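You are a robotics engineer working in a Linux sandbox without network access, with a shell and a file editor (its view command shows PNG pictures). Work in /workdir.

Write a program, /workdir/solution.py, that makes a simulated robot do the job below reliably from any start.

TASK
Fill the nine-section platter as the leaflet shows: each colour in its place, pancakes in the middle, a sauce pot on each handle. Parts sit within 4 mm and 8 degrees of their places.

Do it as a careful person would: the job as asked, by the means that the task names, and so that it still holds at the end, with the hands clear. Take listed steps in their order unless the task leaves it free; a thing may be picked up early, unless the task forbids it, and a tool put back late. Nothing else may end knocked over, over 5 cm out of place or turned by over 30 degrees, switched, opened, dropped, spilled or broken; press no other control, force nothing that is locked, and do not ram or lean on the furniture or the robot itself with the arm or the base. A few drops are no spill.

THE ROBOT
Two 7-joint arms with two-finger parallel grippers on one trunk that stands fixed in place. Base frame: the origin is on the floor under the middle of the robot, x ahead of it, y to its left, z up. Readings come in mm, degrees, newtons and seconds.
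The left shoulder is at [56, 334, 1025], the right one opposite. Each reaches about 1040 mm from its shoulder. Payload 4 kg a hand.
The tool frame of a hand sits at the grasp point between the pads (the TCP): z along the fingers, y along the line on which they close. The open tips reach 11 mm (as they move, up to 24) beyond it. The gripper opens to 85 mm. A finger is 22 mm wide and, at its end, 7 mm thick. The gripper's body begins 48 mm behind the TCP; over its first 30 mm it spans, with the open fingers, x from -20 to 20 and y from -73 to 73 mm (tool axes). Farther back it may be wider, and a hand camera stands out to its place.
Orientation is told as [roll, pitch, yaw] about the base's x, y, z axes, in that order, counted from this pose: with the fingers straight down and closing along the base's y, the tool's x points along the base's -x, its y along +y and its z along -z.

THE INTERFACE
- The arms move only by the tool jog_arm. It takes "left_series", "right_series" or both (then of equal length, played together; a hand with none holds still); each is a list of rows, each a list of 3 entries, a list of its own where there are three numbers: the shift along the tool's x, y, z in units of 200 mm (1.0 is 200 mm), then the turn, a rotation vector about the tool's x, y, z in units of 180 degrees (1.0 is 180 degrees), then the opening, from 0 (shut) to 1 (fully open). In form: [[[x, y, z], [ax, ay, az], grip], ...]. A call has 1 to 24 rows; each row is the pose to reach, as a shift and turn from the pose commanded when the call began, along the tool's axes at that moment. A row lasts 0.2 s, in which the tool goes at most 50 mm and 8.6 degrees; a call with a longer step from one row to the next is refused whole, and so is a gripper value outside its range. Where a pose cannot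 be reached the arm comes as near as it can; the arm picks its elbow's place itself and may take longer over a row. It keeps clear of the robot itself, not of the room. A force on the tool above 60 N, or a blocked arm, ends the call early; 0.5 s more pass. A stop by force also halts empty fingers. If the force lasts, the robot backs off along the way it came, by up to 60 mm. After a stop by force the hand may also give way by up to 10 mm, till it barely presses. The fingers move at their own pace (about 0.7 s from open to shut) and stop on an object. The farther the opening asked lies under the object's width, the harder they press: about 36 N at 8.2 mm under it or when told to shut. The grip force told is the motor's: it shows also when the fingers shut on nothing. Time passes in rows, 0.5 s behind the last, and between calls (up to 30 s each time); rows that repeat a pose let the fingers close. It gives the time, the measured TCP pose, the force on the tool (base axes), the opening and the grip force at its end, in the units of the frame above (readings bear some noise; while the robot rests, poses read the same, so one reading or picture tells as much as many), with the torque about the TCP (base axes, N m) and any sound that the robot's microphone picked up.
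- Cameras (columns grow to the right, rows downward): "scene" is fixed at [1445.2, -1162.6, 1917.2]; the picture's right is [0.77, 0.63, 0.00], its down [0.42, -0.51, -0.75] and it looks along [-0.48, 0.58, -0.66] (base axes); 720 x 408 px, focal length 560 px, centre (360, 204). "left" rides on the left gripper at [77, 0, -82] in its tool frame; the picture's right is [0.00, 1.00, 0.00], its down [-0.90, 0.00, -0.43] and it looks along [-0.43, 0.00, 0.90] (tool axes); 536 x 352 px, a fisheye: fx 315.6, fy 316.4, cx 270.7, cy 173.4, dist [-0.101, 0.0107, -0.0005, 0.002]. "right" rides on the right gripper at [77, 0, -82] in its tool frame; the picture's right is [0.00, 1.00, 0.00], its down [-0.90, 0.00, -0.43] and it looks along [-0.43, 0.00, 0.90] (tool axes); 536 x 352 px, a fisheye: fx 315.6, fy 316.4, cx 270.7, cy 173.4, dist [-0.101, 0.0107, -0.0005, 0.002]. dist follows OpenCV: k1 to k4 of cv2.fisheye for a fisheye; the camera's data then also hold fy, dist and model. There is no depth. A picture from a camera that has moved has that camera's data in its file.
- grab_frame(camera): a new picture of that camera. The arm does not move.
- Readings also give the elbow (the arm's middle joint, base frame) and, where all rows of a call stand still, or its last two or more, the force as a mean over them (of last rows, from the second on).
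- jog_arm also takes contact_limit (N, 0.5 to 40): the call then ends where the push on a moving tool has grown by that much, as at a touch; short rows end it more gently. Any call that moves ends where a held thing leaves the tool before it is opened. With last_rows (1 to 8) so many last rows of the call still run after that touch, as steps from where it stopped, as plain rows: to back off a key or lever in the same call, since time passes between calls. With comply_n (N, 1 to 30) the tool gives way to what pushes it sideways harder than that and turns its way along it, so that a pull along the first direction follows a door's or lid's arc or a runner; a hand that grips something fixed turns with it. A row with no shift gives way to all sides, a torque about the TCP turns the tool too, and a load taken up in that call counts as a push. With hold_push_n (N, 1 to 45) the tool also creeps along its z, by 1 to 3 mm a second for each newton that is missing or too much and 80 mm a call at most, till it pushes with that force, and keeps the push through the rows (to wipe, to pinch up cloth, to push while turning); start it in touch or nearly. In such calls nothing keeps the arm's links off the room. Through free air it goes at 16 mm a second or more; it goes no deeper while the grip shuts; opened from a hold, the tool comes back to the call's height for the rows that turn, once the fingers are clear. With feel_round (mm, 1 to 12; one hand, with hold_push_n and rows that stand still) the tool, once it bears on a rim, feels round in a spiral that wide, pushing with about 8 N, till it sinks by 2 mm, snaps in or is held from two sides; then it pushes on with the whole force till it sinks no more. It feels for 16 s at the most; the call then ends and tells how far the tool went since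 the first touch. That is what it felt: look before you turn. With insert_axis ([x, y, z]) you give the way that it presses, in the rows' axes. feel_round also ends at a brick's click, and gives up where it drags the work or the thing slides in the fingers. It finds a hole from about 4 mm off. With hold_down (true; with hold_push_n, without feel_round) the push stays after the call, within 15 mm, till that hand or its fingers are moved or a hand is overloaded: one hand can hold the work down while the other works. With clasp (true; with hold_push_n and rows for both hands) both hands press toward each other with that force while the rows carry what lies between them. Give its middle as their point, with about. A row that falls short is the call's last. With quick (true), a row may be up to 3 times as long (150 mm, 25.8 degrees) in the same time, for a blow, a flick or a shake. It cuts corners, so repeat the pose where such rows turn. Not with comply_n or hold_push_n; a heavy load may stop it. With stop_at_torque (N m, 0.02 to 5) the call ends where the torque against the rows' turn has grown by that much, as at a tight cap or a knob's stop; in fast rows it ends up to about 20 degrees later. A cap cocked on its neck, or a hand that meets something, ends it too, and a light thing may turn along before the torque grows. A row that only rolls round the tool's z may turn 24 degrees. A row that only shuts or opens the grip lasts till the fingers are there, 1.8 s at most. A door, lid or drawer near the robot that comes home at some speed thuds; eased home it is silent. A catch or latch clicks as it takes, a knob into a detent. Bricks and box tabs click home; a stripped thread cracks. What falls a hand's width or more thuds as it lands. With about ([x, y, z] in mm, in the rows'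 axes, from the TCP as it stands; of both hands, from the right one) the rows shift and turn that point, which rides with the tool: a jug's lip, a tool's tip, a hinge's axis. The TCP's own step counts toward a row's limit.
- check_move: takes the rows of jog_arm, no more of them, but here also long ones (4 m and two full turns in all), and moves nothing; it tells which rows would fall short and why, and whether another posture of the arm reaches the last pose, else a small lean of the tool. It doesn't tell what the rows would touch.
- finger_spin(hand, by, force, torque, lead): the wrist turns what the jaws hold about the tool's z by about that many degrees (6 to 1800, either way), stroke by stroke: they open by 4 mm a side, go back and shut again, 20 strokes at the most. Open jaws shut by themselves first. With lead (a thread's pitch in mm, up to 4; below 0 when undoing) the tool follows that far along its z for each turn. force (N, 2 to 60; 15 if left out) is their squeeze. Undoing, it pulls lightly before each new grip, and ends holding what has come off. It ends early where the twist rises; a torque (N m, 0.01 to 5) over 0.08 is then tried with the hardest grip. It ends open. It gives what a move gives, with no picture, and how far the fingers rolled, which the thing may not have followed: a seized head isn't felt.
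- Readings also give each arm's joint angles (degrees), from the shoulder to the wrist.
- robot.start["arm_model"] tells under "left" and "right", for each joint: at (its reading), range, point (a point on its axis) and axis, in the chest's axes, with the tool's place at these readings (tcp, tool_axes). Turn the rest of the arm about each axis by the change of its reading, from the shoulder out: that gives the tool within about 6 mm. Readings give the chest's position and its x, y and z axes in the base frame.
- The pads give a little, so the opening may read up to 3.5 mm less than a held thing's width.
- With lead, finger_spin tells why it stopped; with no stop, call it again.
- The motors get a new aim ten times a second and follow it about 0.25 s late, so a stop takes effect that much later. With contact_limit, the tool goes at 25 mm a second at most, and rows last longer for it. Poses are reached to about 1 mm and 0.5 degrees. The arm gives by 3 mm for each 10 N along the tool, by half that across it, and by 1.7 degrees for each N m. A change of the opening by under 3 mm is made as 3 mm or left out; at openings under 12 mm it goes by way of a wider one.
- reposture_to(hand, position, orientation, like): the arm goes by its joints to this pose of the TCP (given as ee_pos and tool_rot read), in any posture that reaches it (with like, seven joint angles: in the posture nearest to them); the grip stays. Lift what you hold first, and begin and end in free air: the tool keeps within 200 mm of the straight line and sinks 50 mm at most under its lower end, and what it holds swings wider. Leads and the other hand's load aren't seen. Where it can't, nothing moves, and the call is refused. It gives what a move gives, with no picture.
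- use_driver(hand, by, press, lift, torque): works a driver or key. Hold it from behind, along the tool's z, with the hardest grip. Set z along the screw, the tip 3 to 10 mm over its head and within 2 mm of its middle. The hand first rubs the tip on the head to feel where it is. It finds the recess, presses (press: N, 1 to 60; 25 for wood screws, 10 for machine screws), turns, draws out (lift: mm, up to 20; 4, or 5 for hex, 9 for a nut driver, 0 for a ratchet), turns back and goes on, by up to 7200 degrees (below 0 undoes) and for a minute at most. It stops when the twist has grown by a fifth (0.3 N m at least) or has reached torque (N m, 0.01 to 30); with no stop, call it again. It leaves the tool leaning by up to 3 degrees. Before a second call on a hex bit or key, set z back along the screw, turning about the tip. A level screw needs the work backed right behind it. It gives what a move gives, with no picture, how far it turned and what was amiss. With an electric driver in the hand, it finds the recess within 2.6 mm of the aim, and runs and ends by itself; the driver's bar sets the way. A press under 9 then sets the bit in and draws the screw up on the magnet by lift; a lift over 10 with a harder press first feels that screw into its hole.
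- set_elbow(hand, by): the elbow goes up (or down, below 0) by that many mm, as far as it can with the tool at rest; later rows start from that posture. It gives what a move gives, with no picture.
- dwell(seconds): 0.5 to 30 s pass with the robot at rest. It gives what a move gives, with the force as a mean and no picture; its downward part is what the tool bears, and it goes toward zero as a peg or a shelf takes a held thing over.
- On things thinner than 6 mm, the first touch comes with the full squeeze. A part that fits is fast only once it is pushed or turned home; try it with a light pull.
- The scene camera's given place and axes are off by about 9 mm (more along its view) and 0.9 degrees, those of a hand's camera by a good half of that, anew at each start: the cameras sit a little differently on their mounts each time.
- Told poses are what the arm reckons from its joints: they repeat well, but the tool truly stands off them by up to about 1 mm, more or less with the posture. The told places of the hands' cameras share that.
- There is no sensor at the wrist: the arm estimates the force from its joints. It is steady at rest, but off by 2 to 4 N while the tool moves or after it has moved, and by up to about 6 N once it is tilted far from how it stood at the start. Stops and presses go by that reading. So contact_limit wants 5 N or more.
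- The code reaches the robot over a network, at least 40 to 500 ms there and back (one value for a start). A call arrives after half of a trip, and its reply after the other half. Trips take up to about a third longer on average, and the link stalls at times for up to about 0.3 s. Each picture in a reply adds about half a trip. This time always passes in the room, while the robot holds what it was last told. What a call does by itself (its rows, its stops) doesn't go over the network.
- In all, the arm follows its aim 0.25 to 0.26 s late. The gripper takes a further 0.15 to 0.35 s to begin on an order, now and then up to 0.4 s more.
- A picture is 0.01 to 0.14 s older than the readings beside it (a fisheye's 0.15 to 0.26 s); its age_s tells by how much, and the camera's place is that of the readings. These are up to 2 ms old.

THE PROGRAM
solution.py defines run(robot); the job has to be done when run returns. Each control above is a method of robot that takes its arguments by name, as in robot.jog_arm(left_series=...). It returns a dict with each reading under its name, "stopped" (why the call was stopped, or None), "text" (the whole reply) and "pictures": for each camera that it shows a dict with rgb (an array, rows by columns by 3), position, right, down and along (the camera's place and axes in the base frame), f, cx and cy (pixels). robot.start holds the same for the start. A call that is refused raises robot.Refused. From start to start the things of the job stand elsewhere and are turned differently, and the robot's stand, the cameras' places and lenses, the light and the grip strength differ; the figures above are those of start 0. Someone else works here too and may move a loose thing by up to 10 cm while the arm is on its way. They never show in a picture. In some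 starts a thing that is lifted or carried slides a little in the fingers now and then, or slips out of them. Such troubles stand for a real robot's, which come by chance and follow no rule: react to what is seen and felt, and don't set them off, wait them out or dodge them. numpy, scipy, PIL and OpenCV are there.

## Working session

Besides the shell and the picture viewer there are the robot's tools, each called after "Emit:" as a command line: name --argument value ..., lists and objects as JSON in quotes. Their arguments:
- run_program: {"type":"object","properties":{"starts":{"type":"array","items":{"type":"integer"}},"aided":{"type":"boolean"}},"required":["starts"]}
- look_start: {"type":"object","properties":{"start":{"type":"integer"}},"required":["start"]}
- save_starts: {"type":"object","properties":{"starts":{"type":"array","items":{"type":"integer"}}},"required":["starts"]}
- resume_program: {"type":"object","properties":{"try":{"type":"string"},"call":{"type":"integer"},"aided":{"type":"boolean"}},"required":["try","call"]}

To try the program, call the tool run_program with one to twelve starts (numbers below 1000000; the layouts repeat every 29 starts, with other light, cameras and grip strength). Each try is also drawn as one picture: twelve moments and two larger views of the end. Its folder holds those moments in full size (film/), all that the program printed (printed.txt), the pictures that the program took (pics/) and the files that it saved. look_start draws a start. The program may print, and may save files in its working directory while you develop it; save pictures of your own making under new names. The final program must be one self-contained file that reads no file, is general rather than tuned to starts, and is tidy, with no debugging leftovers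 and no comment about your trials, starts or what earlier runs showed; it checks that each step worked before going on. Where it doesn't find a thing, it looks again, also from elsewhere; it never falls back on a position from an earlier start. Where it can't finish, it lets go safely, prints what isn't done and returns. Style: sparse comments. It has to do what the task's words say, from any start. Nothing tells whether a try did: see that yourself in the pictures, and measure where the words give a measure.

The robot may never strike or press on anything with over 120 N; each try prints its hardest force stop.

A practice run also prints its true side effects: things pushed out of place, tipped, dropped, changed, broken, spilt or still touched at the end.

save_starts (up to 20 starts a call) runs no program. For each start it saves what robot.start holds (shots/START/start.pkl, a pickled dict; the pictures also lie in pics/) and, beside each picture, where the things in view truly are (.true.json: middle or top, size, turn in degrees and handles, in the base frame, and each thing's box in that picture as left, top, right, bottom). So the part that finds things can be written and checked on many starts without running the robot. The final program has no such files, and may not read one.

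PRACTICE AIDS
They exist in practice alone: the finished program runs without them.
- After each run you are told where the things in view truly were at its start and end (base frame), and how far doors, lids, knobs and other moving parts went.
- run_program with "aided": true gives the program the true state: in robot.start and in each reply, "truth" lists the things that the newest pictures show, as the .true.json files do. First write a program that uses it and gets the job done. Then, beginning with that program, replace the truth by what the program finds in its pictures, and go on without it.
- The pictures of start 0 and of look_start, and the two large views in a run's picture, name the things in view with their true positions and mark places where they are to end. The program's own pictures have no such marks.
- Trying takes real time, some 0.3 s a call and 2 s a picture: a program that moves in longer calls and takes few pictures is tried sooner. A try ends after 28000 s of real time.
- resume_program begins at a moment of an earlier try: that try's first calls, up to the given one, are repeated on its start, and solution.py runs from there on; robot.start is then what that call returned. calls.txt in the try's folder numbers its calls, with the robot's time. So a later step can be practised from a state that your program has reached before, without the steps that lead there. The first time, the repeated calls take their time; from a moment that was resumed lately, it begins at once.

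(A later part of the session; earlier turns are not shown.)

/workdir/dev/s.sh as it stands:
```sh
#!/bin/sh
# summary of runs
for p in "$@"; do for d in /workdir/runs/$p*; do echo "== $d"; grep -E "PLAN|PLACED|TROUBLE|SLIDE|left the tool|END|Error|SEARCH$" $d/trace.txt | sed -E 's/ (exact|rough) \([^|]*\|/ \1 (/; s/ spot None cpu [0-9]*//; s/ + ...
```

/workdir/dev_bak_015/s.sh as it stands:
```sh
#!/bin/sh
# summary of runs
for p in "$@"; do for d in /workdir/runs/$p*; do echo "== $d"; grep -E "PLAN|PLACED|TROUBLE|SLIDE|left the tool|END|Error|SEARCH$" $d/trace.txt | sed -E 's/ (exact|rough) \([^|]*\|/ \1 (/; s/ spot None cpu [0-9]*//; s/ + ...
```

Emit:
run_program --starts '[515,700,731,762,793,824]'

```text
start 515: the program ran to its end; ended at 524 s after 274 calls; force stops 0; side effects: none; picture: runs/018_start515/film.png
truly, at the start (base frame, mm): lacquer platter middle [630.0, 36.0, 861.0], turned 14.0 degrees; cucumber dish middle [739.0, -315.0, 871.0], turned 92.0 degrees; egg yolk dish middle [653.0, -315.0, 871.0], turned -89.0 degrees; beef dish middle [653.0, -220.0, 871.0], turned -90.0 degrees; egg white dish middle [700.0, 498.0, 871.0], turned 93.0 degrees; red pepper dish middle [739.0, -410.0, 871.0], turned -87.0 degrees; mushroom dish middle [653.0, -410.0, 871.0], turned -94.0 degrees; carrot dish middle [614.0, 492.0, 871.0], turned 96.0 degrees; red cabbage dish middle [739.0, -220.0, 871.0], turned -90.0 degrees; eight-sided dish middle [707.0, 300.0, 877.0], turned 92.0 degrees; pancake stack middle [714.0, 419.0, 867.0], turned -86.0 degrees; mustard pot middle [670.0, 360.0, 868.0], turned -86.0 degrees; soy sauce pot middle [613.0, 361.0, 868.0], turned -90.0 degrees; small cream tray middle [663.0, 400.0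, 856.0], turned -86.0 degrees
truly, at the end (base frame, mm): lacquer platter middle [631.0, 35.0, 861.0], turned 14.0 degrees; cucumber dish middle [617.0, 91.0, 872.0], turned 14.0 degrees; egg yolk dish middle [580.0, 65.0, 872.0], turned 59.0 degrees; beef dish middle [573.0, 20.0, 872.0], turned 104.0 degrees; egg white dish middle [600.0, -16.0, 872.0], turned 149.0 degrees; red pepper dish middle [645.0, -23.0, 872.0], turned -166.0 degrees; mushroom dish middle [682.0, 4.0, 872.0], turned -121.0 degrees; carrot dish middle [688.0, 48.0, 872.0], turned -76.0 degrees; red cabbage dish middle [662.0, 85.0, 872.0], turned -31.0 degrees; eight-sided dish middle [631.0, 35.0, 878.0], turned 14.0 degrees; pancake stack middle [629.0, 34.0, 898.0], turned -117.0 degrees; mustard pot middle [513.0, 5.0, 869.0], turned -90.0 degrees; soy sauce pot middle [748.0, 63.0, 869.0], turned -95.0 degrees; small cream tray middle [663.0, 400.0, 856.0], turned -86.0 degrees; leaflet middle [696.0, -682.0, 983.0], turned -90.0 degrees; small green tray middle [696.0, -315.0, 856.0], turned -90.0 degrees
truly, parts that move: right island drawer slides from 0 (shut) to 359 (open) mm: 0 at the start, 0 to 0 on the way, 0 at the end; camping stove knob turns from 0 (shut) to 150 (open) degrees: 0 at the start, 0 to 0 on the way, 0 at the end; canister lever turns from 0 (shut) to 45 (open) degrees: 0 at the start, 0 to 0 on the way, 0 at the end; kitchen scale tare button slides from 0 (shut) to 2 (open) mm: -0 at the start, -0 to -0 on the way, -0 at the end; middle island drawer slides from 0 (shut) to 359 (open) mm: 0 at the start, 0 to 0 on the way, 0 at the end; left island drawer slides from 0 (shut) to 359 (open) mm: 0 at the start, 0 to 0 on the way, 0 at the end; rice cooker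 cook button slides from 0 (shut) to 3 (open) mm: -0 at the start, -0 to -0 on the way, -0 at the end; rice cooker cancel button slides from 0 (shut) to 3 (open) mm: -0 at the start, -0 to -0 on the way, -0 at the end
what the left hand held slipped out
The platter is filled.

start 700: the program ran to its end; ended at 558 s after 265 calls; force stops 0; side effects: none; picture: runs/018_start700/film.png
truly, at the start (base frame, mm): lacquer platter middle [675.0, -34.0, 861.0], turned 93.0 degrees; cucumber dish middle [739.0, -365.0, 871.0], turned 92.0 degrees; egg yolk dish middle [653.0, -365.0, 871.0], turned -89.0 degrees; beef dish middle [653.0, -270.0, 871.0], turned -90.0 degrees; egg white dish middle [729.0, 442.0, 871.0], turned 88.0 degrees; red pepper dish middle [739.0, -460.0, 871.0], turned -87.0 degrees; mushroom dish middle [653.0, -460.0, 871.0], turned -94.0 degrees; carrot dish middle [643.0, 445.0, 871.0], turned 91.0 degrees; red cabbage dish middle [739.0, -270.0, 871.0], turned -90.0 degrees; eight-sided dish middle [734.0, 278.0, 877.0], turned -154.0 degrees; pancake stack middle [736.0, 363.0, 867.0], turned -91.0 degrees; mustard pot middle [654.0, 238.0, 868.0], turned -15.0 degrees; soy sauce pot middle [636.0, 362.0, 868.0], turned -91.0 degrees; small green tray middle [696.0, -365.0, 856.0], turned -90.0 degrees; middle island drawer middle [564.0, -200.0, 713.0], slid to 0.0 (shut 0.0, open 359.0); canister lever middle [829.0, -113.0, 912.0], turned to 0.0 degrees (shut 0.0, open 45.0)
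truly, at the end (base frame, mm): lacquer platter middle [672.0, -36.0, 861.0], turned 93.0 degrees; cucumber dish middle [731.0, -33.0, 872.0], turned -87.0 degrees; egg yolk dish middle [712.0, 7.0, 872.0], turned -42.0 degrees; beef dish middle [669.0, 23.0, 872.0], turned 3.0 degrees; egg white dish middle [628.0, 3.0, 872.0], turned 48.0 degrees; red pepper dish middle [613.0, -40.0, 872.0], turned 93.0 degrees; mushroom dish middle [632.0, -80.0, 872.0], turned 138.0 degrees; carrot dish middle [675.0, -95.0, 872.0], turned -177.0 degrees; red cabbage dish middle [716.0, -76.0, 872.0], turned -132.0 degrees; eight-sided dish middle [672.0, -37.0, 878.0], turned -132.0 degrees; pancake stack middle [671.0, -37.0, 898.0], turned -134.0 degrees; mustard pot middle [665.0, 85.0, 869.0], turned -72.0 degrees; small cream tray middle [684.0, 348.0, 856.0], turned -91.0 degrees; small green tray middle [696.0, -365.0, 856.0], turned -90.0 degrees; leaflet middle [696.0, -732.0, 983.0], turned -90.0 degrees
truly, parts that move: middle island drawer slides from 0 (shut) to 359 (open) mm: 0 at the start, 0 to 0 on the way, 0 at the end; canister lever turns from 0 (shut) to 45 (open) degrees: 0 at the start, 0 to 0 on the way, 0 at the end; right island drawer slides from 0 (shut) to 359 (open) mm: 0 at the start, 0 to 0 on the way, 0 at the end; kitchen scale tare button slides from 0 (shut) to 2 (open) mm: -0 at the start, -0 to -0 on the way, -0 at the end; camping stove knob turns from 0 (shut) to 150 (open) degrees: 0 at the start, 0 to 0 on the way, 0 at the end; left island drawer slides from 0 (shut) to 359 (open) mm: 0 at the start, 0 to 0 on the way, 0 at the end; rice cooker cook button slides from 0 (shut) to 3 (open) mm: -0 at the start, -0 to -0 on the way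, -0 at the end; rice cooker cancel button slides from 0 (shut) to 3 (open) mm: -0 at the start, -0 to -0 on the way, -0 at the end
The platter is filled.

start 731: the program ran to its end; ended at 635 s after 309 calls; force stops 0; side effects: none; picture: runs/018_start731/film.png
truly, at the start (base frame, mm): lacquer platter middle [655.0, 53.0, 861.0], turned -67.0 degrees; cucumber dish middle [719.0, -298.0, 871.0], turned 96.0 degrees; egg yolk dish middle [633.0, -304.0, 871.0], turned -85.0 degrees; beef dish middle [627.0, -209.0, 871.0], turned -86.0 degrees; egg white dish middle [724.0, 497.0, 871.0], turned 93.0 degrees; red pepper dish middle [725.0, -393.0, 871.0], turned -83.0 degrees; mushroom dish middle [639.0, -399.0, 871.0], turned -90.0 degrees; carrot dish middle [641.0, 474.0, 871.0], turned 2.0 degrees; red cabbage dish middle [713.0, -203.0, 871.0], turned -86.0 degrees; eight-sided dish middle [722.0, 310.0, 877.0], turned -169.0 degrees; pancake stack middle [740.0, 398.0, 867.0], turned 175.0 degrees; mustard pot middle [637.0, 378.0, 868.0], turned -137.0 degrees; soy sauce pot middle [631.0, 290.0, 868.0], turned -129.0 degrees; small green tray middle [676.0, -301.0, 856.0], turned -86.0 degrees
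truly, at the end (base frame, mm): lacquer platter middle [614.0, 73.0, 861.0], turned -67.0 degrees; cucumber dish middle [560.0, 49.0, 872.0], turned 114.0 degrees; egg yolk dish middle [592.0, 18.0, 872.0], turned 158.0 degrees; beef dish middle [638.0, 18.0, 872.0], turned -157.0 degrees; egg white dish middle [670.0, 51.0, 872.0], turned -112.0 degrees; red pepper dish middle [669.0, 96.0, 872.0], turned -67.0 degrees; mushroom dish middle [636.0, 128.0, 872.0], turned -22.0 degrees; carrot dish middle [591.0, 127.0, 872.0], turned 23.0 degrees; red cabbage dish middle [560.0, 94.0, 872.0], turned 69.0 degrees; eight-sided dish middle [614.0, 73.0, 878.0], turned 113.0 degrees; pancake stack middle [613.0, 72.0, 898.0], turned 78.0 degrees; mustard pot middle [662.0, -38.0, 869.0], turned 171.0 degrees; soy sauce pot middle [567.0, 185.0, 869.0], turned 179.0 degrees; leaflet middle [683.0, -683.0, 983.0], turned -89.0 degrees; small cream tray middle [687.0, 399.0, 856.0], turned -86.0 degrees; small green tray middle [676.0, -301.0, 856.0], turned -86.0 degrees
truly, parts that move: camping stove knob turns from 0 (shut) to 150 (open) degrees: 0 at the start, 0 to 0 on the way, 0 at the end; canister lever turns from 0 (shut) to 45 (open) degrees: 0 at the start, 0 to 0 on the way, 0 at the end; kitchen scale tare button slides from 0 (shut) to 2 (open) mm: -0 at the start, -0 to -0 on the way, -0 at the end; rice cooker cook button slides from 0 (shut) to 3 (open) mm: -0 at the start, -0 to -0 on the way, -0 at the end; rice cooker cancel button slides from 0 (shut) to 3 (open) mm: -0 at the start, -0 to -0 on the way, -0 at the end
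mushroom: not between the fingers
The platter is not back where it stood.
The platter is filled.

start 762: the program ran to its end; ended at 528 s after 259 calls; force stops 0; side effects: none; picture: runs/018_start762/film.png
truly, at the start (base frame, mm): lacquer platter middle [631.0, 64.0, 861.0], turned -169.0 degrees; cucumber dish middle [721.0, -282.0, 871.0], turned 93.0 degrees; egg yolk dish middle [634.0, -283.0, 871.0], turned -89.0 degrees; beef dish middle [634.0, -188.0, 871.0], turned -89.0 degrees; egg white dish middle [725.0, 500.0, 871.0], turned 88.0 degrees; red pepper dish middle [721.0, -377.0, 871.0], turned -86.0 degrees; mushroom dish middle [635.0, -378.0, 871.0], turned -93.0 degrees; carrot dish middle [639.0, 502.0, 871.0], turned 91.0 degrees; red cabbage dish middle [720.0, -187.0, 871.0], turned -89.0 degrees; eight-sided dish middle [728.0, 305.0, 877.0], turned -92.0 degrees; pancake stack middle [732.0, 421.0, 867.0], turned -92.0 degrees; mustard pot middle [654.0, 341.0, 868.0], turned -108.0 degrees; soy sauce pot middle [632.0, 419.0, 868.0], turned -92.0 degrees; small green tray middle [677.0, -282.0, 856.0], turned -89.0 degrees; middle island drawer middle [564.0, -150.0, 713.0], slid to 0.0 (shut 0.0, open 359.0); canister lever middle [829.0, -63.0, 912.0], turned to 0.0 degrees (shut 0.0, open 45.0)
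truly, at the end (base frame, mm): lacquer platter middle [631.0, 63.0, 861.0], turned -169.0 degrees; cucumber dish middle [621.0, 121.0, 872.0], turned 11.0 degrees; egg yolk dish middle [582.0, 96.0, 872.0], turned 56.0 degrees; beef dish middle [573.0, 52.0, 872.0], turned 101.0 degrees; egg white dish middle [598.0, 14.0, 872.0], turned 146.0 degrees; red pepper dish middle [643.0, 5.0, 872.0], turned -169.0 degrees; mushroom dish middle [680.0, 30.0, 872.0], turned -124.0 degrees; carrot dish middle [689.0, 74.0, 872.0], turned -79.0 degrees; red cabbage dish middle [664.0, 112.0, 872.0], turned -34.0 degrees; eight-sided dish middle [632.0, 63.0, 878.0], turned -79.0 degrees; pancake stack middle [631.0, 63.0, 898.0], turned -171.0 degrees; mustard pot middle [512.0, 40.0, 869.0], turned -112.0 degrees; soy sauce pot middle [749.0, 85.0, 869.0], turned -110.0 degrees; leaflet middle [650.0, -672.0, 983.0], turned -97.0 degrees; small cream tray middle [680.0, 406.0, 856.0], turned -92.0 degrees; small green tray middle [677.0, -282.0, 856.0], turned -89.0 degrees
truly, parts that move: middle island drawer slides from 0 (shut) to 359 (open) mm: 0 at the start, 0 to 0 on the way, 0 at the end; canister lever turns from 0 (shut) to 45 (open) degrees: 0 at the start, 0 to 0 on the way, 0 at the end; right island drawer slides from 0 (shut) to 359 (open) mm: 0 at the start, 0 to 0 on the way, 0 at the end; camping stove knob turns from 0 (shut) to 150 (open) degrees: 0 at the start, 0 to 0 on the way, 0 at the end; kitchen scale tare button slides from 0 (shut) to 2 (open) mm: -0 at the start, -0 to -0 on the way, -0 at the end; left island drawer slides from 0 (shut) to 359 (open) mm: 0 at the start, 0 to 0 on the way, 0 at the end; rice cooker cook button slides from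 0 (shut) to 3 (open) mm: -0 at the start, -0 to -0 on the way, -0 at the end; rice cooker cancel button slides from 0 (shut) to 3 (open) mm: -0 at the start, -0 to -0 on the way, -0 at the end
The platter is filled.

start 793: the program ran to its end; ended at 574 s after 279 calls; force stops 0; side effects: none; picture: runs/018_start793/film.png
truly, at the start (base frame, mm): lacquer platter middle [624.0, 104.0, 861.0], turned -170.0 degrees; cucumber dish middle [704.0, -283.0, 871.0], turned 96.0 degrees; egg yolk dish middle [618.0, -289.0, 871.0], turned -85.0 degrees; beef dish middle [610.0, -195.0, 871.0], turned -85.0 degrees; egg white dish middle [711.0, 505.0, 871.0], turned 95.0 degrees; red pepper dish middle [711.0, -377.0, 871.0], turned -82.0 degrees; mushroom dish middle [625.0, -384.0, 871.0], turned -89.0 degrees; carrot dish middle [626.0, 498.0, 871.0], turned 98.0 degrees; red cabbage dish middle [696.0, -188.0, 871.0], turned -85.0 degrees; eight-sided dish middle [736.0, 346.0, 877.0], turned -35.0 degrees; pancake stack middle [727.0, 427.0, 867.0], turned -85.0 degrees; mustard pot middle [643.0, 318.0, 868.0], turned 78.0 degrees; soy sauce pot middle [625.0, 383.0, 868.0], turned -87.0 degrees; small green tray middle [661.0, -286.0, 856.0], turned -86.0 degrees; canister lever middle [829.0, -63.0, 912.0], turned to 0.0 degrees (shut 0.0, open 45.0); camping stove knob middle [835.0, -120.0, 900.0], turned to 0.0 degrees (shut 0.0, open 150.0)
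truly, at the end (base frame, mm): lacquer platter middle [625.0, 104.0, 861.0], turned -171.0 degrees; cucumber dish middle [634.0, 46.0, 872.0], turned -171.0 degrees; egg yolk dish middle [673.0, 69.0, 872.0], turned -126.0 degrees; beef dish middle [684.0, 113.0, 872.0], turned -81.0 degrees; egg white dish middle [660.0, 152.0, 872.0], turned -36.0 degrees; red pepper dish middle [616.0, 163.0, 872.0], turned 10.0 degrees; mushroom dish middle [578.0, 139.0, 872.0], turned 55.0 degrees; carrot dish middle [567.0, 95.0, 872.0], turned 100.0 degrees; red cabbage dish middle [592.0, 57.0, 872.0], turned 145.0 degrees; eight-sided dish middle [626.0, 104.0, 878.0], turned 9.0 degrees; pancake stack middle [624.0, 104.0, 898.0], turned -122.0 degrees; mustard pot middle [745.0, 123.0, 869.0], turned 73.0 degrees; soy sauce pot middle [505.0, 85.0, 869.0], turned -93.0 degrees; leaflet middle [671.0, -668.0, 983.0], turned -87.0 degrees; small cream tray middle [677.0, 407.0, 856.0], turned -85.0 degrees; small green tray middle [661.0, -286.0, 856.0], turned -86.0 degrees
truly, parts that move: canister lever turns from 0 (shut) to 45 (open) degrees: 0 at the start, 0 to 0 on the way, 0 at the end; camping stove knob turns from 0 (shut) to 150 (open) degrees: 0 at the start, 0 to 0 on the way, 0 at the end; kitchen scale tare button slides from 0 (shut) to 2 (open) mm: -0 at the start, -0 to -0 on the way, -0 at the end; rice cooker cook button slides from 0 (shut) to 3 (open) mm: -0 at the start, -0 to -0 on the way, -0 at the end; rice cooker cancel button slides from 0 (shut) to 3 (open) mm: -0 at the start, -0 to -0 on the way, -0 at the end; rice cooker lid turns from 0 (shut) to 92 (open) degrees: -0 at the start, -0 to -0 on the way, -0 at the end; lid lock handle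 turns from 0 (shut) to 90 (open) degrees: 0 at the start, 0 to 0 on the way, 0 at the end
soy: not between the fingers
The platter is filled.

start 824: the program ran to its end; ended at 676 s after 285 calls; force stops 0; side effects: none; picture: runs/018_start824/film.png
truly, at the start (base frame, mm): lacquer platter middle [664.0, -40.0, 861.0], turned 8.0 degrees; cucumber dish middle [717.0, -368.0, 871.0], turned 87.0 degrees; egg yolk dish middle [632.0, -360.0, 871.0], turned -94.0 degrees; beef dish middle [640.0, -266.0, 871.0], turned -95.0 degrees; egg white dish middle [719.0, 400.0, 871.0], turned 92.0 degrees; red pepper dish middle [709.0, -463.0, 871.0], turned -92.0 degrees; mushroom dish middle [623.0, -455.0, 871.0], turned -99.0 degrees; carrot dish middle [634.0, 396.0, 871.0], turned 95.0 degrees; red cabbage dish middle [726.0, -273.0, 871.0], turned -95.0 degrees; eight-sided dish middle [737.0, 206.0, 877.0], turned -87.0 degrees; pancake stack middle [732.0, 322.0, 867.0], turned -87.0 degrees; mustard pot middle [657.0, 253.0, 868.0], turned -83.0 degrees; soy sauce pot middle [633.0, 313.0, 868.0], turned -87.0 degrees
truly, at the end (base frame, mm): lacquer platter middle [664.0, -41.0, 861.0], turned 8.0 degrees; cucumber dish middle [655.0, 18.0, 872.0], turned 8.0 degrees; egg yolk dish middle [617.0, -5.0, 872.0], turned 53.0 degrees; beef dish middle [605.0, -49.0, 872.0], turned 98.0 degrees; egg white dish middle [629.0, -88.0, 872.0], turned 143.0 degrees; red pepper dish middle [672.0, -99.0, 872.0], turned -172.0 degrees; mushroom dish middle [711.0, -76.0, 872.0], turned -127.0 degrees; carrot dish middle [722.0, -32.0, 872.0], turned -82.0 degrees; red cabbage dish middle [699.0, 7.0, 872.0], turned -37.0 degrees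; eight-sided dish middle [664.0, -41.0, 878.0], turned -82.0 degrees; pancake stack middle [664.0, -40.0, 898.0], turned -124.0 degrees; mustard pot middle [543.0, -58.0, 869.0], turned -75.0 degrees; soy sauce pot middle [784.0, -24.0, 869.0], turned -94.0 degrees; small green tray middle [675.0, -364.0, 856.0], turned -95.0 degrees; small cream tray middle [681.0, 303.0, 856.0], turned -87.0 degrees; leaflet middle [667.0, -774.0, 983.0], turned -92.0 degrees
truly, parts that move: kitchen scale tare button slides from 0 (shut) to 2 (open) mm: -0 at the start, -0 to -0 on the way, -0 at the end; camping stove knob turns from 0 (shut) to 150 (open) degrees: 0 at the start, 0 to 0 on the way, 0 at the end; canister lever turns from 0 (shut) to 45 (open) degrees: 0 at the start, 0 to 0 on the way, 0 at the end; middle island drawer slides from 0 (shut) to 359 (open) mm: 0 at the start, 0 to 0 on the way, 0 at the end; left island drawer slides from 0 (shut) to 359 (open) mm: 0 at the start, 0 to 0 on the way, 0 at the end; rice cooker cook button slides from 0 (shut) to 3 (open) mm: -0 at the start, -0 to -0 on the way, -0 at the end; rice cooker cancel button slides from 0 (shut) to 3 (open) mm: -0 at the start, -0 to -0 on the way, -0 at the end
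The platter is filled.
```

```bash
cd /workdir && dev/s.sh 018_start731 018_start515; grep -n -A60 "^.*SLIDE" runs/018_start731/trace.txt | cut -c1-200 | tail -70
```

```text
== /workdir/runs/018_start731
 35 88 SLIDE (654.7 53.1 850.6|113.2 t0.0) ['(614.7 73.1 850.6|113.2 t0.0)']
 45 122 PLAN red cabbage right exact (90.0 t0.0) c0 w57 from (712.9 -204.0 853.0|4.3 t0.1)
 62 160 PLACED red cabba [ 0.3 -0. 0.7] 0.3 True
 62 160 PLAN beef right exact (-90.0 t5.0) c2 w57 from (626.9 -208.9 854.5|3.9 t0.0)
 77 189 PLACED beef [ 0.6 -0. 0.4] -0.1 True
 77 189 PLAN egg yolk right exact (-90.0 t0.0) c0 w57 from (633.3 -304.8 853.2|4.7 t0.0)
 92 219 PLACED egg yolk [ 1. -0.2 0.7] 0.1 True
 92 219 PLAN cucumber right exact (90.0 t0.0) c0 w57 from (719.7 -298.1 854.2|-174.3 t0.0)
107 250 PLACED cucumber [0.8 0.2 0.1] 0.1 True
107 250 PLAN mushroom right exact (-90.0 t0.0) c0 w57 from (639.5 -399.9 853.6|0.1 t0.0) spot (560.0 -76.0 850.6|0.0 t0.0) cpu 20
107 250 PLAN red pepper right exact (-90.0 t0.0) c0 w57 from (725.0 -394.6 852.7|7.1 t0.0) spot (560.0 -76.0 850.6|0.0 t0.0) cpu 20
107 250 PLAN carrot left exact (90.0 t0.0) c0 w57 from (641.2 475.2 853.7|91.8 t0.1)
124 287 PLACED carrot [ 1.2 -0.1 0.6] -0.0 True
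124 287 PLAN egg white left exact (90.0 t0.0) c0 w57 from (724.4 498.0 854.7|-176.6 t0.0)
140 321 PLACED egg white [0.8 0.2 0.9] 0.2 True
140 321 PLAN mushroom right exact (-90.0 t0.0) c0 w57 from (639.5 -399.9 853.6|0.1 t0.0) spot (560.0 -76.0 850.6|0.0 t0.0) cpu 21
148 338 TROUBLE mushroom: not between the fingers
150 342 PLAN red pepper right exact (-90.0 t0.0) c0 w57 from (725.2 -392.9 854.1|7.3 t0.0) spot (560.0 -76.0 850.6|0.0 t0.0) cpu 22
163 366 PLAN red pepper left exact (90.0 t0.0) c0 w57 from (559.8 -76.1 850.6|0.0 t0.0)
180 403 PLACED red peppe [ 0.8 -0.2 0.5] 0.2 True
180 403 PLAN mushroom right rough (-157.5 t0.0) c0 w65 from (627.5 -334.2 854.2|-0.6 t0.0) spot (560.0 -76.0 850.6|0.0 t0.0) cpu 23
210 458 PLAN mushroom left exact (90.0 t0.0) c0 w57 from (560.4 -75.1 852.1|-0.7 t0.0)
225 493 PLACED mushroom [ 1.1 -0.3 0.4] -0.0 True
229 497 PLAN eight-sided dish left exact (0.0 t0.0) c0 w58 from (721.9 310.9 853.8|-170.1 t0.1)
243 523 PLACED eight-sid [ 0.4 -0.3 0.6] 0.0 True
243 523 PLAN pancakes left exact (0.0 t0.0) c0 w44 from (741.2 397.4 854.8|-135.0 t0.0)
258 552 PLACED pancakes [-1.2 0.6 -0.1] 0.0 True
258 552 PLAN soy left exact (0.0 t0.0) c0 w42 from (630.1 289.8 852.6|180.0 t0.0)
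272 577 PLACED soy [ 0.1 -0.6 0.3] 0.0 True
272 577 PLAN mustard left exact (0.0 t12.0) c5 w42 from (636.8 379.7 853.1|-180.0 t0.0)
287 604 PLACED mustard [-0.3 0.5 0.3] 0.0 True
309 634 END cpu 34
== /workdir/runs/018_start515
 35 74 SLIDE (630.3 35.7 849.6|13.8 t0.0) ['(610.3 35.7 849.6|13.8 t0.0)', '(570.3 15.7 849.6|13.8 t0.0)']
 45 104 PLAN beef right exact (90.0 t0.0) c0 w57 from (652.0 -219.2 852.3|0.3 t0.0)
 61 134 PLACED beef [ 1.3 -0.1 0.3] 0.0 True
 61 134 PLAN red cabbage right exact (90.0 t0.0) c0 w57 from (739.4 -219.4 853.1|0.5 t0.0)
 64 141 PLAN red cabbage right exact (90.0 t0.0) c0 w57 from (666.3 -228.1 853.4|1.3 t0.0)
 79 166 PLACED red cabba [ 1.3 -0.5 0.3] 0.1 True
 79 166 PLAN egg yolk right exact (90.0 t0.0) c0 w57 from (653.0 -316.7 853.9|0.7 t0.0)
 94 195 PLACED egg yolk [1.1 0.3 0.6] -0.0 True
 94 195 PLAN cucumber right exact (90.0 t0.0) c0 w57 from (739.7 -314.5 853.3|-177.9 t0.0)
109 222 PLACED cucumber [-0.2 -0.3 0.8] 0.0 True
109 222 PLAN mushroom right exact (-90.0 t0.0) c0 w57 from (652.4 -410.6 852.5|-3.3 t0.1)
124 250 PLACED mushroom [1.1 0.1 0.3] -0.1 True
124 250 PLAN red pepper right exact (-90.0 t0.0) c0 w57 from (739.3 -410.5 853.1|3.5 t0.0)
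139 277 PLACED red peppe [ 0.5 -0. 0.7] -0.3 True
139 277 PLAN carrot left exact (90.0 t0.0) c0 w57 from (613.3 491.7 851.6|-173.2 t0.0)
157 314 PLACED carrot [ 0.7 -0.6 0.3] 0.1 True
157 314 PLAN egg white left exact (-90.0 t0.0) c0 w57 from (700.4 497.6 854.8|-177.0 t0.0)
172 343 PLACED egg white [ 1. -0.2 0.7] 0.1 True
176 347 PLAN eight-sided dish left exact (0.0 t0.0) c0 w58 from (707.4 299.6 854.0|-178.4 t0.0)
190 371 PLACED eight-sid [0.2 0.1 0.2] 0.0 True
190 371 PLAN pancakes left exact (0.0 t0.0) c0 w44 from (713.8 419.5 854.6|-165.0 t0.0)
205 397 PLACED pancakes [-0.3 -0.6 -0.1] 0.0 True
205 397 PLAN soy left exact (0.0 t0.0) c0 w42 from (612.3 358.2 850.9|180.0 t0.0)
220 422 PLACED soy [ 0.1 -0.1 0.3] 0.0 True
220 422 PLAN mustard left exact (0.0 t0.0) c0 w42 from (670.3 360.3 854.2|180.0 t0.0)
227 433 l jog 15 (670.1 360.0 939.7|-179.8 t0.1) gap 34.4 0.1 F [-0.9, 0.4, -0.4] j3 -2.2 j7 1.9 stopped in row 7 (left hand): the held thing left the
227 433 TROUBLE what the left hand held slipped out
229 436 SEARCH
236 450 PLAN mustard left exact (0.0 t0.0) c0 w42 from (670.8 362.4 854.6|-175.4 t0.0)
251 480 PLACED mustard [-0.5 0.5 -0.1] 0.0 True
255 484 SLIDE (570.6 14.7 850.2|14.0 t0.0) ['(590.6 14.7 850.2|13.8 t0.0)', '(630.6 34.7 850.2|13.8 t0.0)']
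274 524 END cpu 30
40: 35    88 SLIDE (654.7 53.1 850.6|113.2 t0.0) ['(614.7 73.1 850.6|113.2 t0.0)']
41- 36   106     r jog  (400.6 -480.8 1138.9|90.0 t0.3) gap 85.3 0.0 F [0.2, -1.8, -1.0] j3 39.2 j7 -59.4 
42- 37   110     l jog  (603.3 172.3 965.6|113.3 t0.1) gap 72.4 0.1 F [-1.0, -2.7, -1.6] j3 -9.8 j7 46.2 
43- 38   110     look l 38
44- 38   110       fit platter  OK q0.97 n187 d [-0.  -0.9 -0.1] [0. 0. 0.] (655.5 53.5 850.5|113.2 t0.0)
45- 39   112     l jog  (603.9 173.2 895.5|113.3 t0.4) gap 72.4 0.1 F [-1.2, -2.5, 0.3] j3 -9.8 j7 46.0 
46- 40   114     l jog 7.0 (604.4 173.0 869.9|113.3 t0.2) gap 72.4 0.1 F [-1.4, -2.4, -2.0] j3 -9.4 j7 45.4 
47- 41   116     l jog  (604.2 172.9 870.2|113.3 t0.1) gap 62.1 34.6 F [-0.5, -2.1, 4.8] j3 -9.4 j7 45.4 
48- 42   118     l jog 18 (563.1 192.8 870.5|113.3 t0.3) gap 62.1 33.5 F [0.4, -0.7, -0.6] j3 -9.8 j7 45.5 
49- 43   120     l jog  (563.0 192.7 871.0|113.3 t0.2) gap 72.4 0.1 F [0.7, -1.2, -1.5] j3 -9.8 j7 45.4 
50- 44   122     l jog  (562.8 193.3 961.1|113.3 t0.2) gap 72.9 0.0 F [-0.7, -2.6, -1.6] j3 -10.7 j7 46.5 
51- 45   122     look l 45
52- 45   122       fit platter  OK q0.97 n186 d [-0.  -0.5  0. ] [0.  0.  0.2] (614.9 73.6 850.6|113.4 t0.0)
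53- 45   122 PLAN red cabbage right exact (0.0 0.0 39.2|90.0 t0.0) c0 w57 from (712.9 -204.0 853.0|4.3 t0.1) spot None cpu 17
54- 46   126     l jog  (400.2 481.0 1139.2|89.8 t0.2) gap 72.4 0.1 F [-0.4, -3.3, -0.5] j3 -6.5 j7 113.5 
55- 47   128     r set  (400.7 -480.7 1138.8|90.1 t0.2) gap 85.3 0.1 F [-2.4, -1.9, -1.7] j3 39.1 j7 -59.4 
56- 48   132     r jog  (712.0 -203.8 956.3|94.1 t0.3) gap 69.1 0.1 F [-0.3, -1.5, -1.5] j3 29.0 j7 -88.9 
57- 49   132     look r 49
58- 49   132       fit red cabbage  OK q0.90 n150 d [0.1 0.7 1.4] [ 0.1 -0.  -0.3] (712.9 -203.3 854.4|4.1 t0.1)
59- 49   132       fit beef  OK q0.87 n142 d [-0.1  0.2  0.2] [0.  0.  3.2] (626.9 -208.9 854.5|3.9 t0.0)
60- 50   134     r jog  (713.1 -203.2 921.3|94.1 t0.3) gap 69.1 0.1 F [-1.6, 0.6, -0.3] j3 28.5 j7 -87.5 
61- 51   136     r jog 7.0 (712.8 -203.4 893.5|94.1 t0.3) gap 69.1 0.0 F [0.9, 1.2, -1.5] j3 28.1 j7 -86.7 
62- 52   136     look r 52
63- 52   136       fit red cabbage  OK q0.97 n179 d [-0.   0.2  0.1] [ 0.1 -0.  -0. ] (712.9 -203.1 854.5|4.1 t0.1)
64- 53   139     r jog  (712.9 -203.6 893.9|94.1 t0.3) gap 56.4 19.7 F [0.7, 1.1, -1.4] j3 28.2 j7 -86.7 
65- 54   142     r jog 15 (713.2 -203.0 941.9|94.1 t0.3) gap 56.4 20.2 F [0.3, 0.2, -1.1] j3 28.2 j7 -88.4 
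66- 55   147     r jog  (555.1 96.8 941.1|-111.3 t0.2) gap 56.4 19.5 F [0.0, -1.9, -2.7] j3 0.4 j7 28.2 
67- 56   147     look r 56
68- 56   147       fit red cabbage HELD OK q0.94 n132 d [-0.   0.   0.2] [ 0.1 -0.  -0.1] (555.1 96.4 901.9|158.6 t0.1)
69- 56   147       fit red cabbage HELD OK q0.94 n132 d [-0.1  0.1  0.2] [ 0.2  0.  -0.1] (555.1 96.4 901.9|158.6 t0.2)
70- 56   147       fit platter  OK q0.92 n210 d [-0.3  1.2 -0.6] [ 0.   0.  -0.1] (613.9 72.9 850.1|113.3 t0.0)
71- 57   149     r jog  (555.1 95.9 933.2|-111.3 t0.2) gap 56.4 19.6 F [-0.5, 0.7, -1.2] j3 0.4 j7 28.2 
72- 58   154     r jog 7.0 (560.9 94.3 895.1|-111.3 t0.2) gap 56.4 20.2 F [2.2, 0.1, 1.3] j3 0.2 j7 28.5 
73- 59   155     r jog 7.0 (559.9 94.7 895.1|-111.3 t0.2) gap 56.4 20.1 F [1.3, 0.1, 2.8] j3 0.2 j7 28.5 
74- 60   158     r jog  (559.6 94.8 895.0|-111.3 t0.2) gap 64.0 0.0 F [0.6, 0.3, -1.1] j3 0.2 j7 28.5 
75- 61   160     r jog  (559.2 95.4 959.4|-111.3 t0.2) gap 64.0 0.1 F [-0.9, -0.2, -2.7] j3 0.1 j7 28.4 
76- 62   160     look r 62
77- 62   160       fit platter  OK q0.93 n255 d [-0.  -0.3  0.4] [-0.  0.  0.] (614.2 73.0 850.5|113.4 t0.0)
78- 62   160       fit red cabbage  OK q0.87 n122 d [ 0.3 -0.   0.7] [0.  0.  0.3] (559.6 94.7 856.2|158.6 t0.0)
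79- 62   160 PLACED red cabba [ 0.3 -0.   0.7] 0.3 True
80- 62   160 PLAN beef right exact (-0.0 -1.2 40.1|-90.0 t5.0) c2 w57 from (626.9 -208.9 854.5|3.9 t0.0) spot None cpu 18
81- 63   164     r jog  (626.0 -210.6 959.9|-86.5 t4.9) gap 68.9 0.2 F [-0.8, -1.4, -0.4] j3 -9.2 j7 81.6 
82- 64   164     look r 64
83- 64   164       fit beef  OK q0.94 n150 d [ 0.1 -0.1  0.1] [0.  0.  0.2] (627.0 -209.0 854.6|4.1 t0.0)
84- 64   164       fit egg yolk  OK q0.92 n150 d [ 0.3 -1.5 -0.3] [-0.1 -0.  -0.4] (633.3 -304.9 853.2|4.7 t0.1)
85- 65   166     r jog  (626.3 -210.1 922.0|-85.9 t4.8) gap 68.9 0.1 F [-0.9, -2.3, -0.8] j3 -7.9 j7 82.8 
86- 66   168     r jog 7.0 (626.8 -210.3 894.8|-86.0 t4.8) gap 68.9 0.0 F [-0.1, 0.9, 0.3] j3 -7.9 j7 82.8 
87- 67   168     look r 67
88- 67   168       fit beef  OK q0.93 n179 d [-0.  -0.   0.3] [-0.1 -0.  -0. ] (627.0 -209.0 854.8|4.1 t0.1)
89- 68   171     r jog  (626.9 -210.3 895.3|-86.0 t4.9) gap 56.4 19.6 F [-0.8, 1.1, 3.2] j3 -8.0 j7 82.8 
90- 69   174     r jog 15 (626.5 -210.4 941.6|-86.0 t4.8) gap 56.4 20.0 F [0.8, 0.7, -3.1] j3 -8.3 j7 82.5 
91- 70   177     r jog  (637.2 14.6 942.3|-156.7 t5.0) gap 56.4 19.5 F [-1.0, -2.4, -2.9] j3 9.2 j7 -4.3 
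92- 71   177     look r 71
93- 71   177       fit beef HELD OK q0.92 n125 d [-0.2 -0.1  0.1] [-0.2 -0.  -0. ] (638.3 15.4 901.9|-66.6 t0.3)
94- 71   177       fit beef HELD OK q0.92 n125 d [-0.2 -0.2  0. ] [-0.3  0.1 -0.1] (638.2 15.4 901.9|-66.7 t0.4)
95- 71   177       fit platter  OK q0.91 n259 d [0.2 0.4 0.1] [-0.   0.  -0.1] (613.8 73.0 850.6|113.3 t0.0)
96- 72   179     r jog  (637.5 14.1 935.0|-156.6 t5.3) gap 56.4 19.8 F [-1.3, -0.5, -2.6] j3 9.3 j7 -4.3 
97- 73   184     r jog 7.0 (635.7 19.3 896.3|-156.6 t5.2) gap 56.4 20.0 F [0.9, -0.8, 1.5] j3 9.0 j7 -4.7 
98- 74   185     r jog 7.0 (635.6 18.1 896.4|-156.7 t5.1) gap 56.4 19.8 F [0.5, 0.9, 2.1] j3 9.0 j7 -4.6 
99- 75   186     r jog  (635.8 18.0 894.8|-156.7 t4.9) gap 64.0 0.1 F [0.0, 0.0, -1.6] j3 9.0 j7 -4.6 
100- 76   189     r jog  (635.8 18.1 960.5|-156.7 t5.0) gap 64.0 0.1 F [1.3, 2.0, -1.6] j3 9.0 j7 -5.1 
```

```bash
cd /workdir && tail -90 runs/018_start731/trace.txt | grep -v "fit .* OK" | cut -c1-220; sed -n 1,40p runs/018_start731/trace.txt | cut -c1-250; cat dev/h.py
```

```text
291   609 INSPECTED ['beef [ 0.3 -0.   0.4] 0.2', 'egg yolk [ 0.7 -0.6  0.5] 0.1', 'cucumber [0.4 0.4 0.3] 0.3', 'red cabba [ 0.4  0.1 -0. ] 0.3', 'carrot [1.2 0.2 0.3] 0.1', 'mushroom [0.9 0.3 0.3] -0.0', 'red peppe [0.
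291   609 INSPECT
291   609 SEARCH_PLATTER
292   612     l jog  (614.4 73.3 1040.8|155.3 t0.0) gap 85.3 0.1 F [0.0, -2.8, -0.4] j3 -10.9 j7 -3.4 
293   612     look l 293
294   614     l jog  (614.3 73.0 1000.5|155.3 t0.0) gap 85.3 0.0 F [-0.6, -3.5, -1.2] j3 -10.9 j7 -4.0 
295   614     look l 295
295   614 INSPECTED ['beef [0.3 0.  0.4] 0.2', 'egg yolk [ 0.6 -0.6  0.5] 0.0', 'cucumber [0.3 0.4 0.2] 0.3', 'red cabba [ 0.3  0.  -0.1] 0.3', 'carrot [ 1.1 -0.   0.4] 0.1', 'mushroom [0.9 0.2 0.2] -0.0', 'red peppe [0.
295   614 INSPECT
295   614 SEARCH_PLATTER
296   617     l jog  (614.6 73.3 1040.6|155.3 t0.0) gap 85.3 0.0 F [-0.2, -1.7, -1.0] j3 -10.7 j7 -3.4 
297   617     look l 297
298   619     l jog  (614.5 73.0 1000.3|155.3 t0.0) gap 85.3 0.0 F [-0.3, -2.5, -0.7] j3 -10.7 j7 -3.9 
299   619     look l 299
299   619 INSPECTED ['beef [ 0.3 -0.   0.4] 0.2', 'egg yolk [ 0.6 -0.6  0.6] 0.0', 'cucumber [0.4 0.4 0.2] 0.2', 'red cabba [ 0.3  0.  -0.1] 0.3', 'carrot [ 1.1 -0.   0.3] 0.1', 'mushroom [0.9 0.2 0.2] -0.1', 'red peppe 
299   619 INSPECT
299   619 SEARCH_PLATTER
300   621     l jog  (614.6 73.0 1040.6|155.3 t0.0) gap 85.3 0.1 F [-1.8, -1.2, -0.9] j3 -10.5 j7 -3.3 
301   621     look l 301
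302   624     l jog  (614.6 72.9 1000.4|154.8 t0.0) gap 85.3 0.0 F [-1.0, -1.2, -0.5] j3 -10.6 j7 -3.3 
303   624     look l 303
303   624 INSPECTED ['beef [0.3 0.1 0.4] 0.2', 'egg yolk [ 0.6 -0.6  0.6] 0.1', 'cucumber [0.3 0.5 0.2] 0.4', 'red cabba [ 0.3  0.1 -0.1] 0.3', 'carrot [1.1 0.  0.4] 0.2', 'mushroom [0.9 0.3 0.2] 0.0', 'red peppe [0.9 0.
303   624 INSPECT
303   624 SEARCH_PLATTER
304   626     l jog  (614.6 72.9 1040.7|154.8 t0.0) gap 85.3 0.0 F [-1.0, -3.0, -0.1] j3 -10.4 j7 -2.8 
305   626     look l 305
306   628     l jog  (614.8 73.8 1000.4|155.3 t0.0) gap 85.3 0.2 F [-1.2, -2.3, -0.1] j3 -10.3 j7 -3.6 
307   628     look l 307
307   628 INSPECTED ['beef [0.3 0.  0.4] 0.2', 'egg yolk [ 0.6 -0.6  0.5] 0.1', 'cucumber [0.3 0.4 0.2] 0.3', 'red cabba [ 0.4  0.  -0.1] 0.3', 'carrot [1.1 0.  0.4] 0.1', 'mushroom [0.9 0.3 0.2] 0.0', 'red peppe [0.9 0.
308   630     r jog  (400.4 -479.4 1140.5|89.9 t0.1) gap 85.3 0.0 F [-0.4, 1.1, -2.2] j3 52.1 j7 -57.2 
309   634     l jog  (400.1 479.6 1140.8|90.1 t0.2) gap 85.3 0.0 F [-1.0, -2.1, 0.2] j3 -13.4 j7 111.8 
309   634 END cpu 34
  1    11     r rep  (399.7 -480.1 1139.6|90.3 t0.3) gap 85.3 0.1 F [0.5, 2.3, -2.2] j3 -3.2 j7 -66.0 
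  2    15     l rep  (399.6 480.4 1140.2|90.0 t0.1) gap 85.3 0.0 F [-0.3, -1.1, 0.6] j3 -0.3 j7 114.1 
  3    20     r jog  (424.4 -650.7 1135.5|-0.3 t44.7) gap 85.3 0.0 F [-1.0, -1.1, -0.8] j3 18.1 j7 -93.9 
  4    20     look r 4
  5    24     r jog  (557.0 -453.2 1086.6|93.2 t21.8) gap 85.3 0.0 F [1.0, -1.4, -2.4] j3 -2.6 j7 -67.0 
  6    28     r jog  (680.1 -270.3 1040.2|-180.0 t0.2) gap 85.3 0.0 F [-1.0, 0.1, -1.7] j3 -18.5 j7 -10.6 
  7    28     look r 7
  8    31     r jog  (665.5 -80.0 1039.5|179.9 t0.1) gap 85.3 0.0 F [-1.6, -2.8, -1.8] j3 -15.4 j7 -24.4 
  9    31     look r 9
 10    34     r jog  (520.1 -90.8 1041.6|179.9 t0.1) gap 85.3 0.0 F [1.5, -2.1, -0.8] j3 -21.3 j7 -35.6 
 11    34     look r 11
 12    38     r jog  (400.2 -479.4 1140.3|89.8 t0.2) gap 85.3 0.0 F [-0.1, 0.6, -0.9] j3 7.5 j7 -65.2 
 13    42     l jog  (520.5 209.2 1038.6|180.0 t0.3) gap 85.3 0.1 F [-0.2, -1.7, -0.9] j3 -3.1 j7 -15.8 
 14    42     look l 14
 15    45     l jog  (665.0 110.4 1040.8|-179.9 t0.1) gap 85.3 0.0 F [-1.1, -1.7, -0.5] j3 -1.7 j7 -20.3 
 16    45     look l 16
 17    48     l jog  (690.2 320.1 1040.0|-179.9 t0.1) gap 85.3 0.0 F [-0.6, -3.2, -0.6] j3 -1.9 j7 -1.3 
 18    48     look l 18
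 19    50     l jog  (670.5 520.5 1040.6|-179.9 t0.1) gap 85.3 0.0 F [-1.8, -1.5, 0.1] j3 -1.6 j7 17.0 
 20    50     look l 20
 20    50   find_platter True (659.5 51.7 843.6|113.4 t0.0)
 21    56     l jog  (657.3 52.2 978.9|-115.1 t0.4) gap 85.3 0.0 F [-1.3, -1.2, 1.2] j3 10.2 j7 -87.2 
 22    56     look l 22
 23    60     l jog  (658.0 51.9 979.2|155.2 t0.3) gap 85.3 0.0 F [-0.7, -2.1, -1.0] j3 -3.1 j7 -0.7 
 24    60     look l 24
 25    64     l jog  (658.5 51.7 979.6|65.0 t0.1) gap 85.3 0.1 F [0.2, -3.5, -1.1] j3 -15.5 j7 86.1 
 26    64     look l 26
 26    64   tuned left [-4.1 -5.  -6. ] [-0.7 -0.  -0. ] (655.4 53.5 850.6|113.2 t0.0)
 27    70     l jog  (399.8 480.0 1140.1|89.9 t0.2) gap 85.3 0.1 F [-1.7, -3.1, -0.4] j3 -5.7 j7 113.3 
 28    73     r jog  (511.3 -215.4 1057.1|-159.7 t0.2) gap 85.3 0.0 F [-1.2, 0.6, -0.9] j3 -20.8 j7 -1.0 
 29    77     r jog  (613.8 27.7 980.4|-57.2 t0.4) gap 85.3 0.1 F [0.4, -1.1, 1.3] j3 -35.2 j7 81.4 
 30    77     look r 30
 31    80     r set  (614.2 27.3 980.5|-57.3 t0.4) gap 85.3 0.1 F [-0.1, 0.3, 0.1] j3 -9.1 j7 87.8 
 32    83     r jog  (614.8 27.6 980.4|-146.9 t0.5) gap 85.3 0.0 F [-1.6, 1.0, -0.4] j3 6.0 j7 1.8 
 33    83     look r 33
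 34    88     r jog  (615.0 27.3 980.4|122.7 t0.3) gap 85.3 0.2 F [-0.2, -2.2, 0.1] j3 18.3 j7 -85.1 
 35    88     look r 35
 35    88   tuned right [-3.6 -1.5 -8.4] [-0.2  0.2  0.4] (654.7 53.1 850.6|113.2 t0.0)
 35    88   find [('beef', '(627.0 -209.1 854.3|0.7 t0.0)'), ('egg yolk', '(632.8 -303.4 853.5|5.0 t0.1)'), ('cucumber', '(720.8 -297.6 852.7|-174.7 t0.0)'), ('red cabbage', '(712.9 -204.0 853.0|4.3 t0.1)'), ('carrot', '(641.2 475.2 853.7|91.8 t0.1)'
 35    88 SLIDE (654.7 53.1 850.6|113.2 t0.0) ['(614.7 73.1 850.6|113.2 t0.0)']
import os
os.environ['OMP_NUM_THREADS']='1'; os.environ['OPENBLAS_NUM_THREADS']='1'
exec(''.join(open('/workdir/dev/%s.py'%n).read() for n in ('p1','p2','p3','p4','rl')))
```

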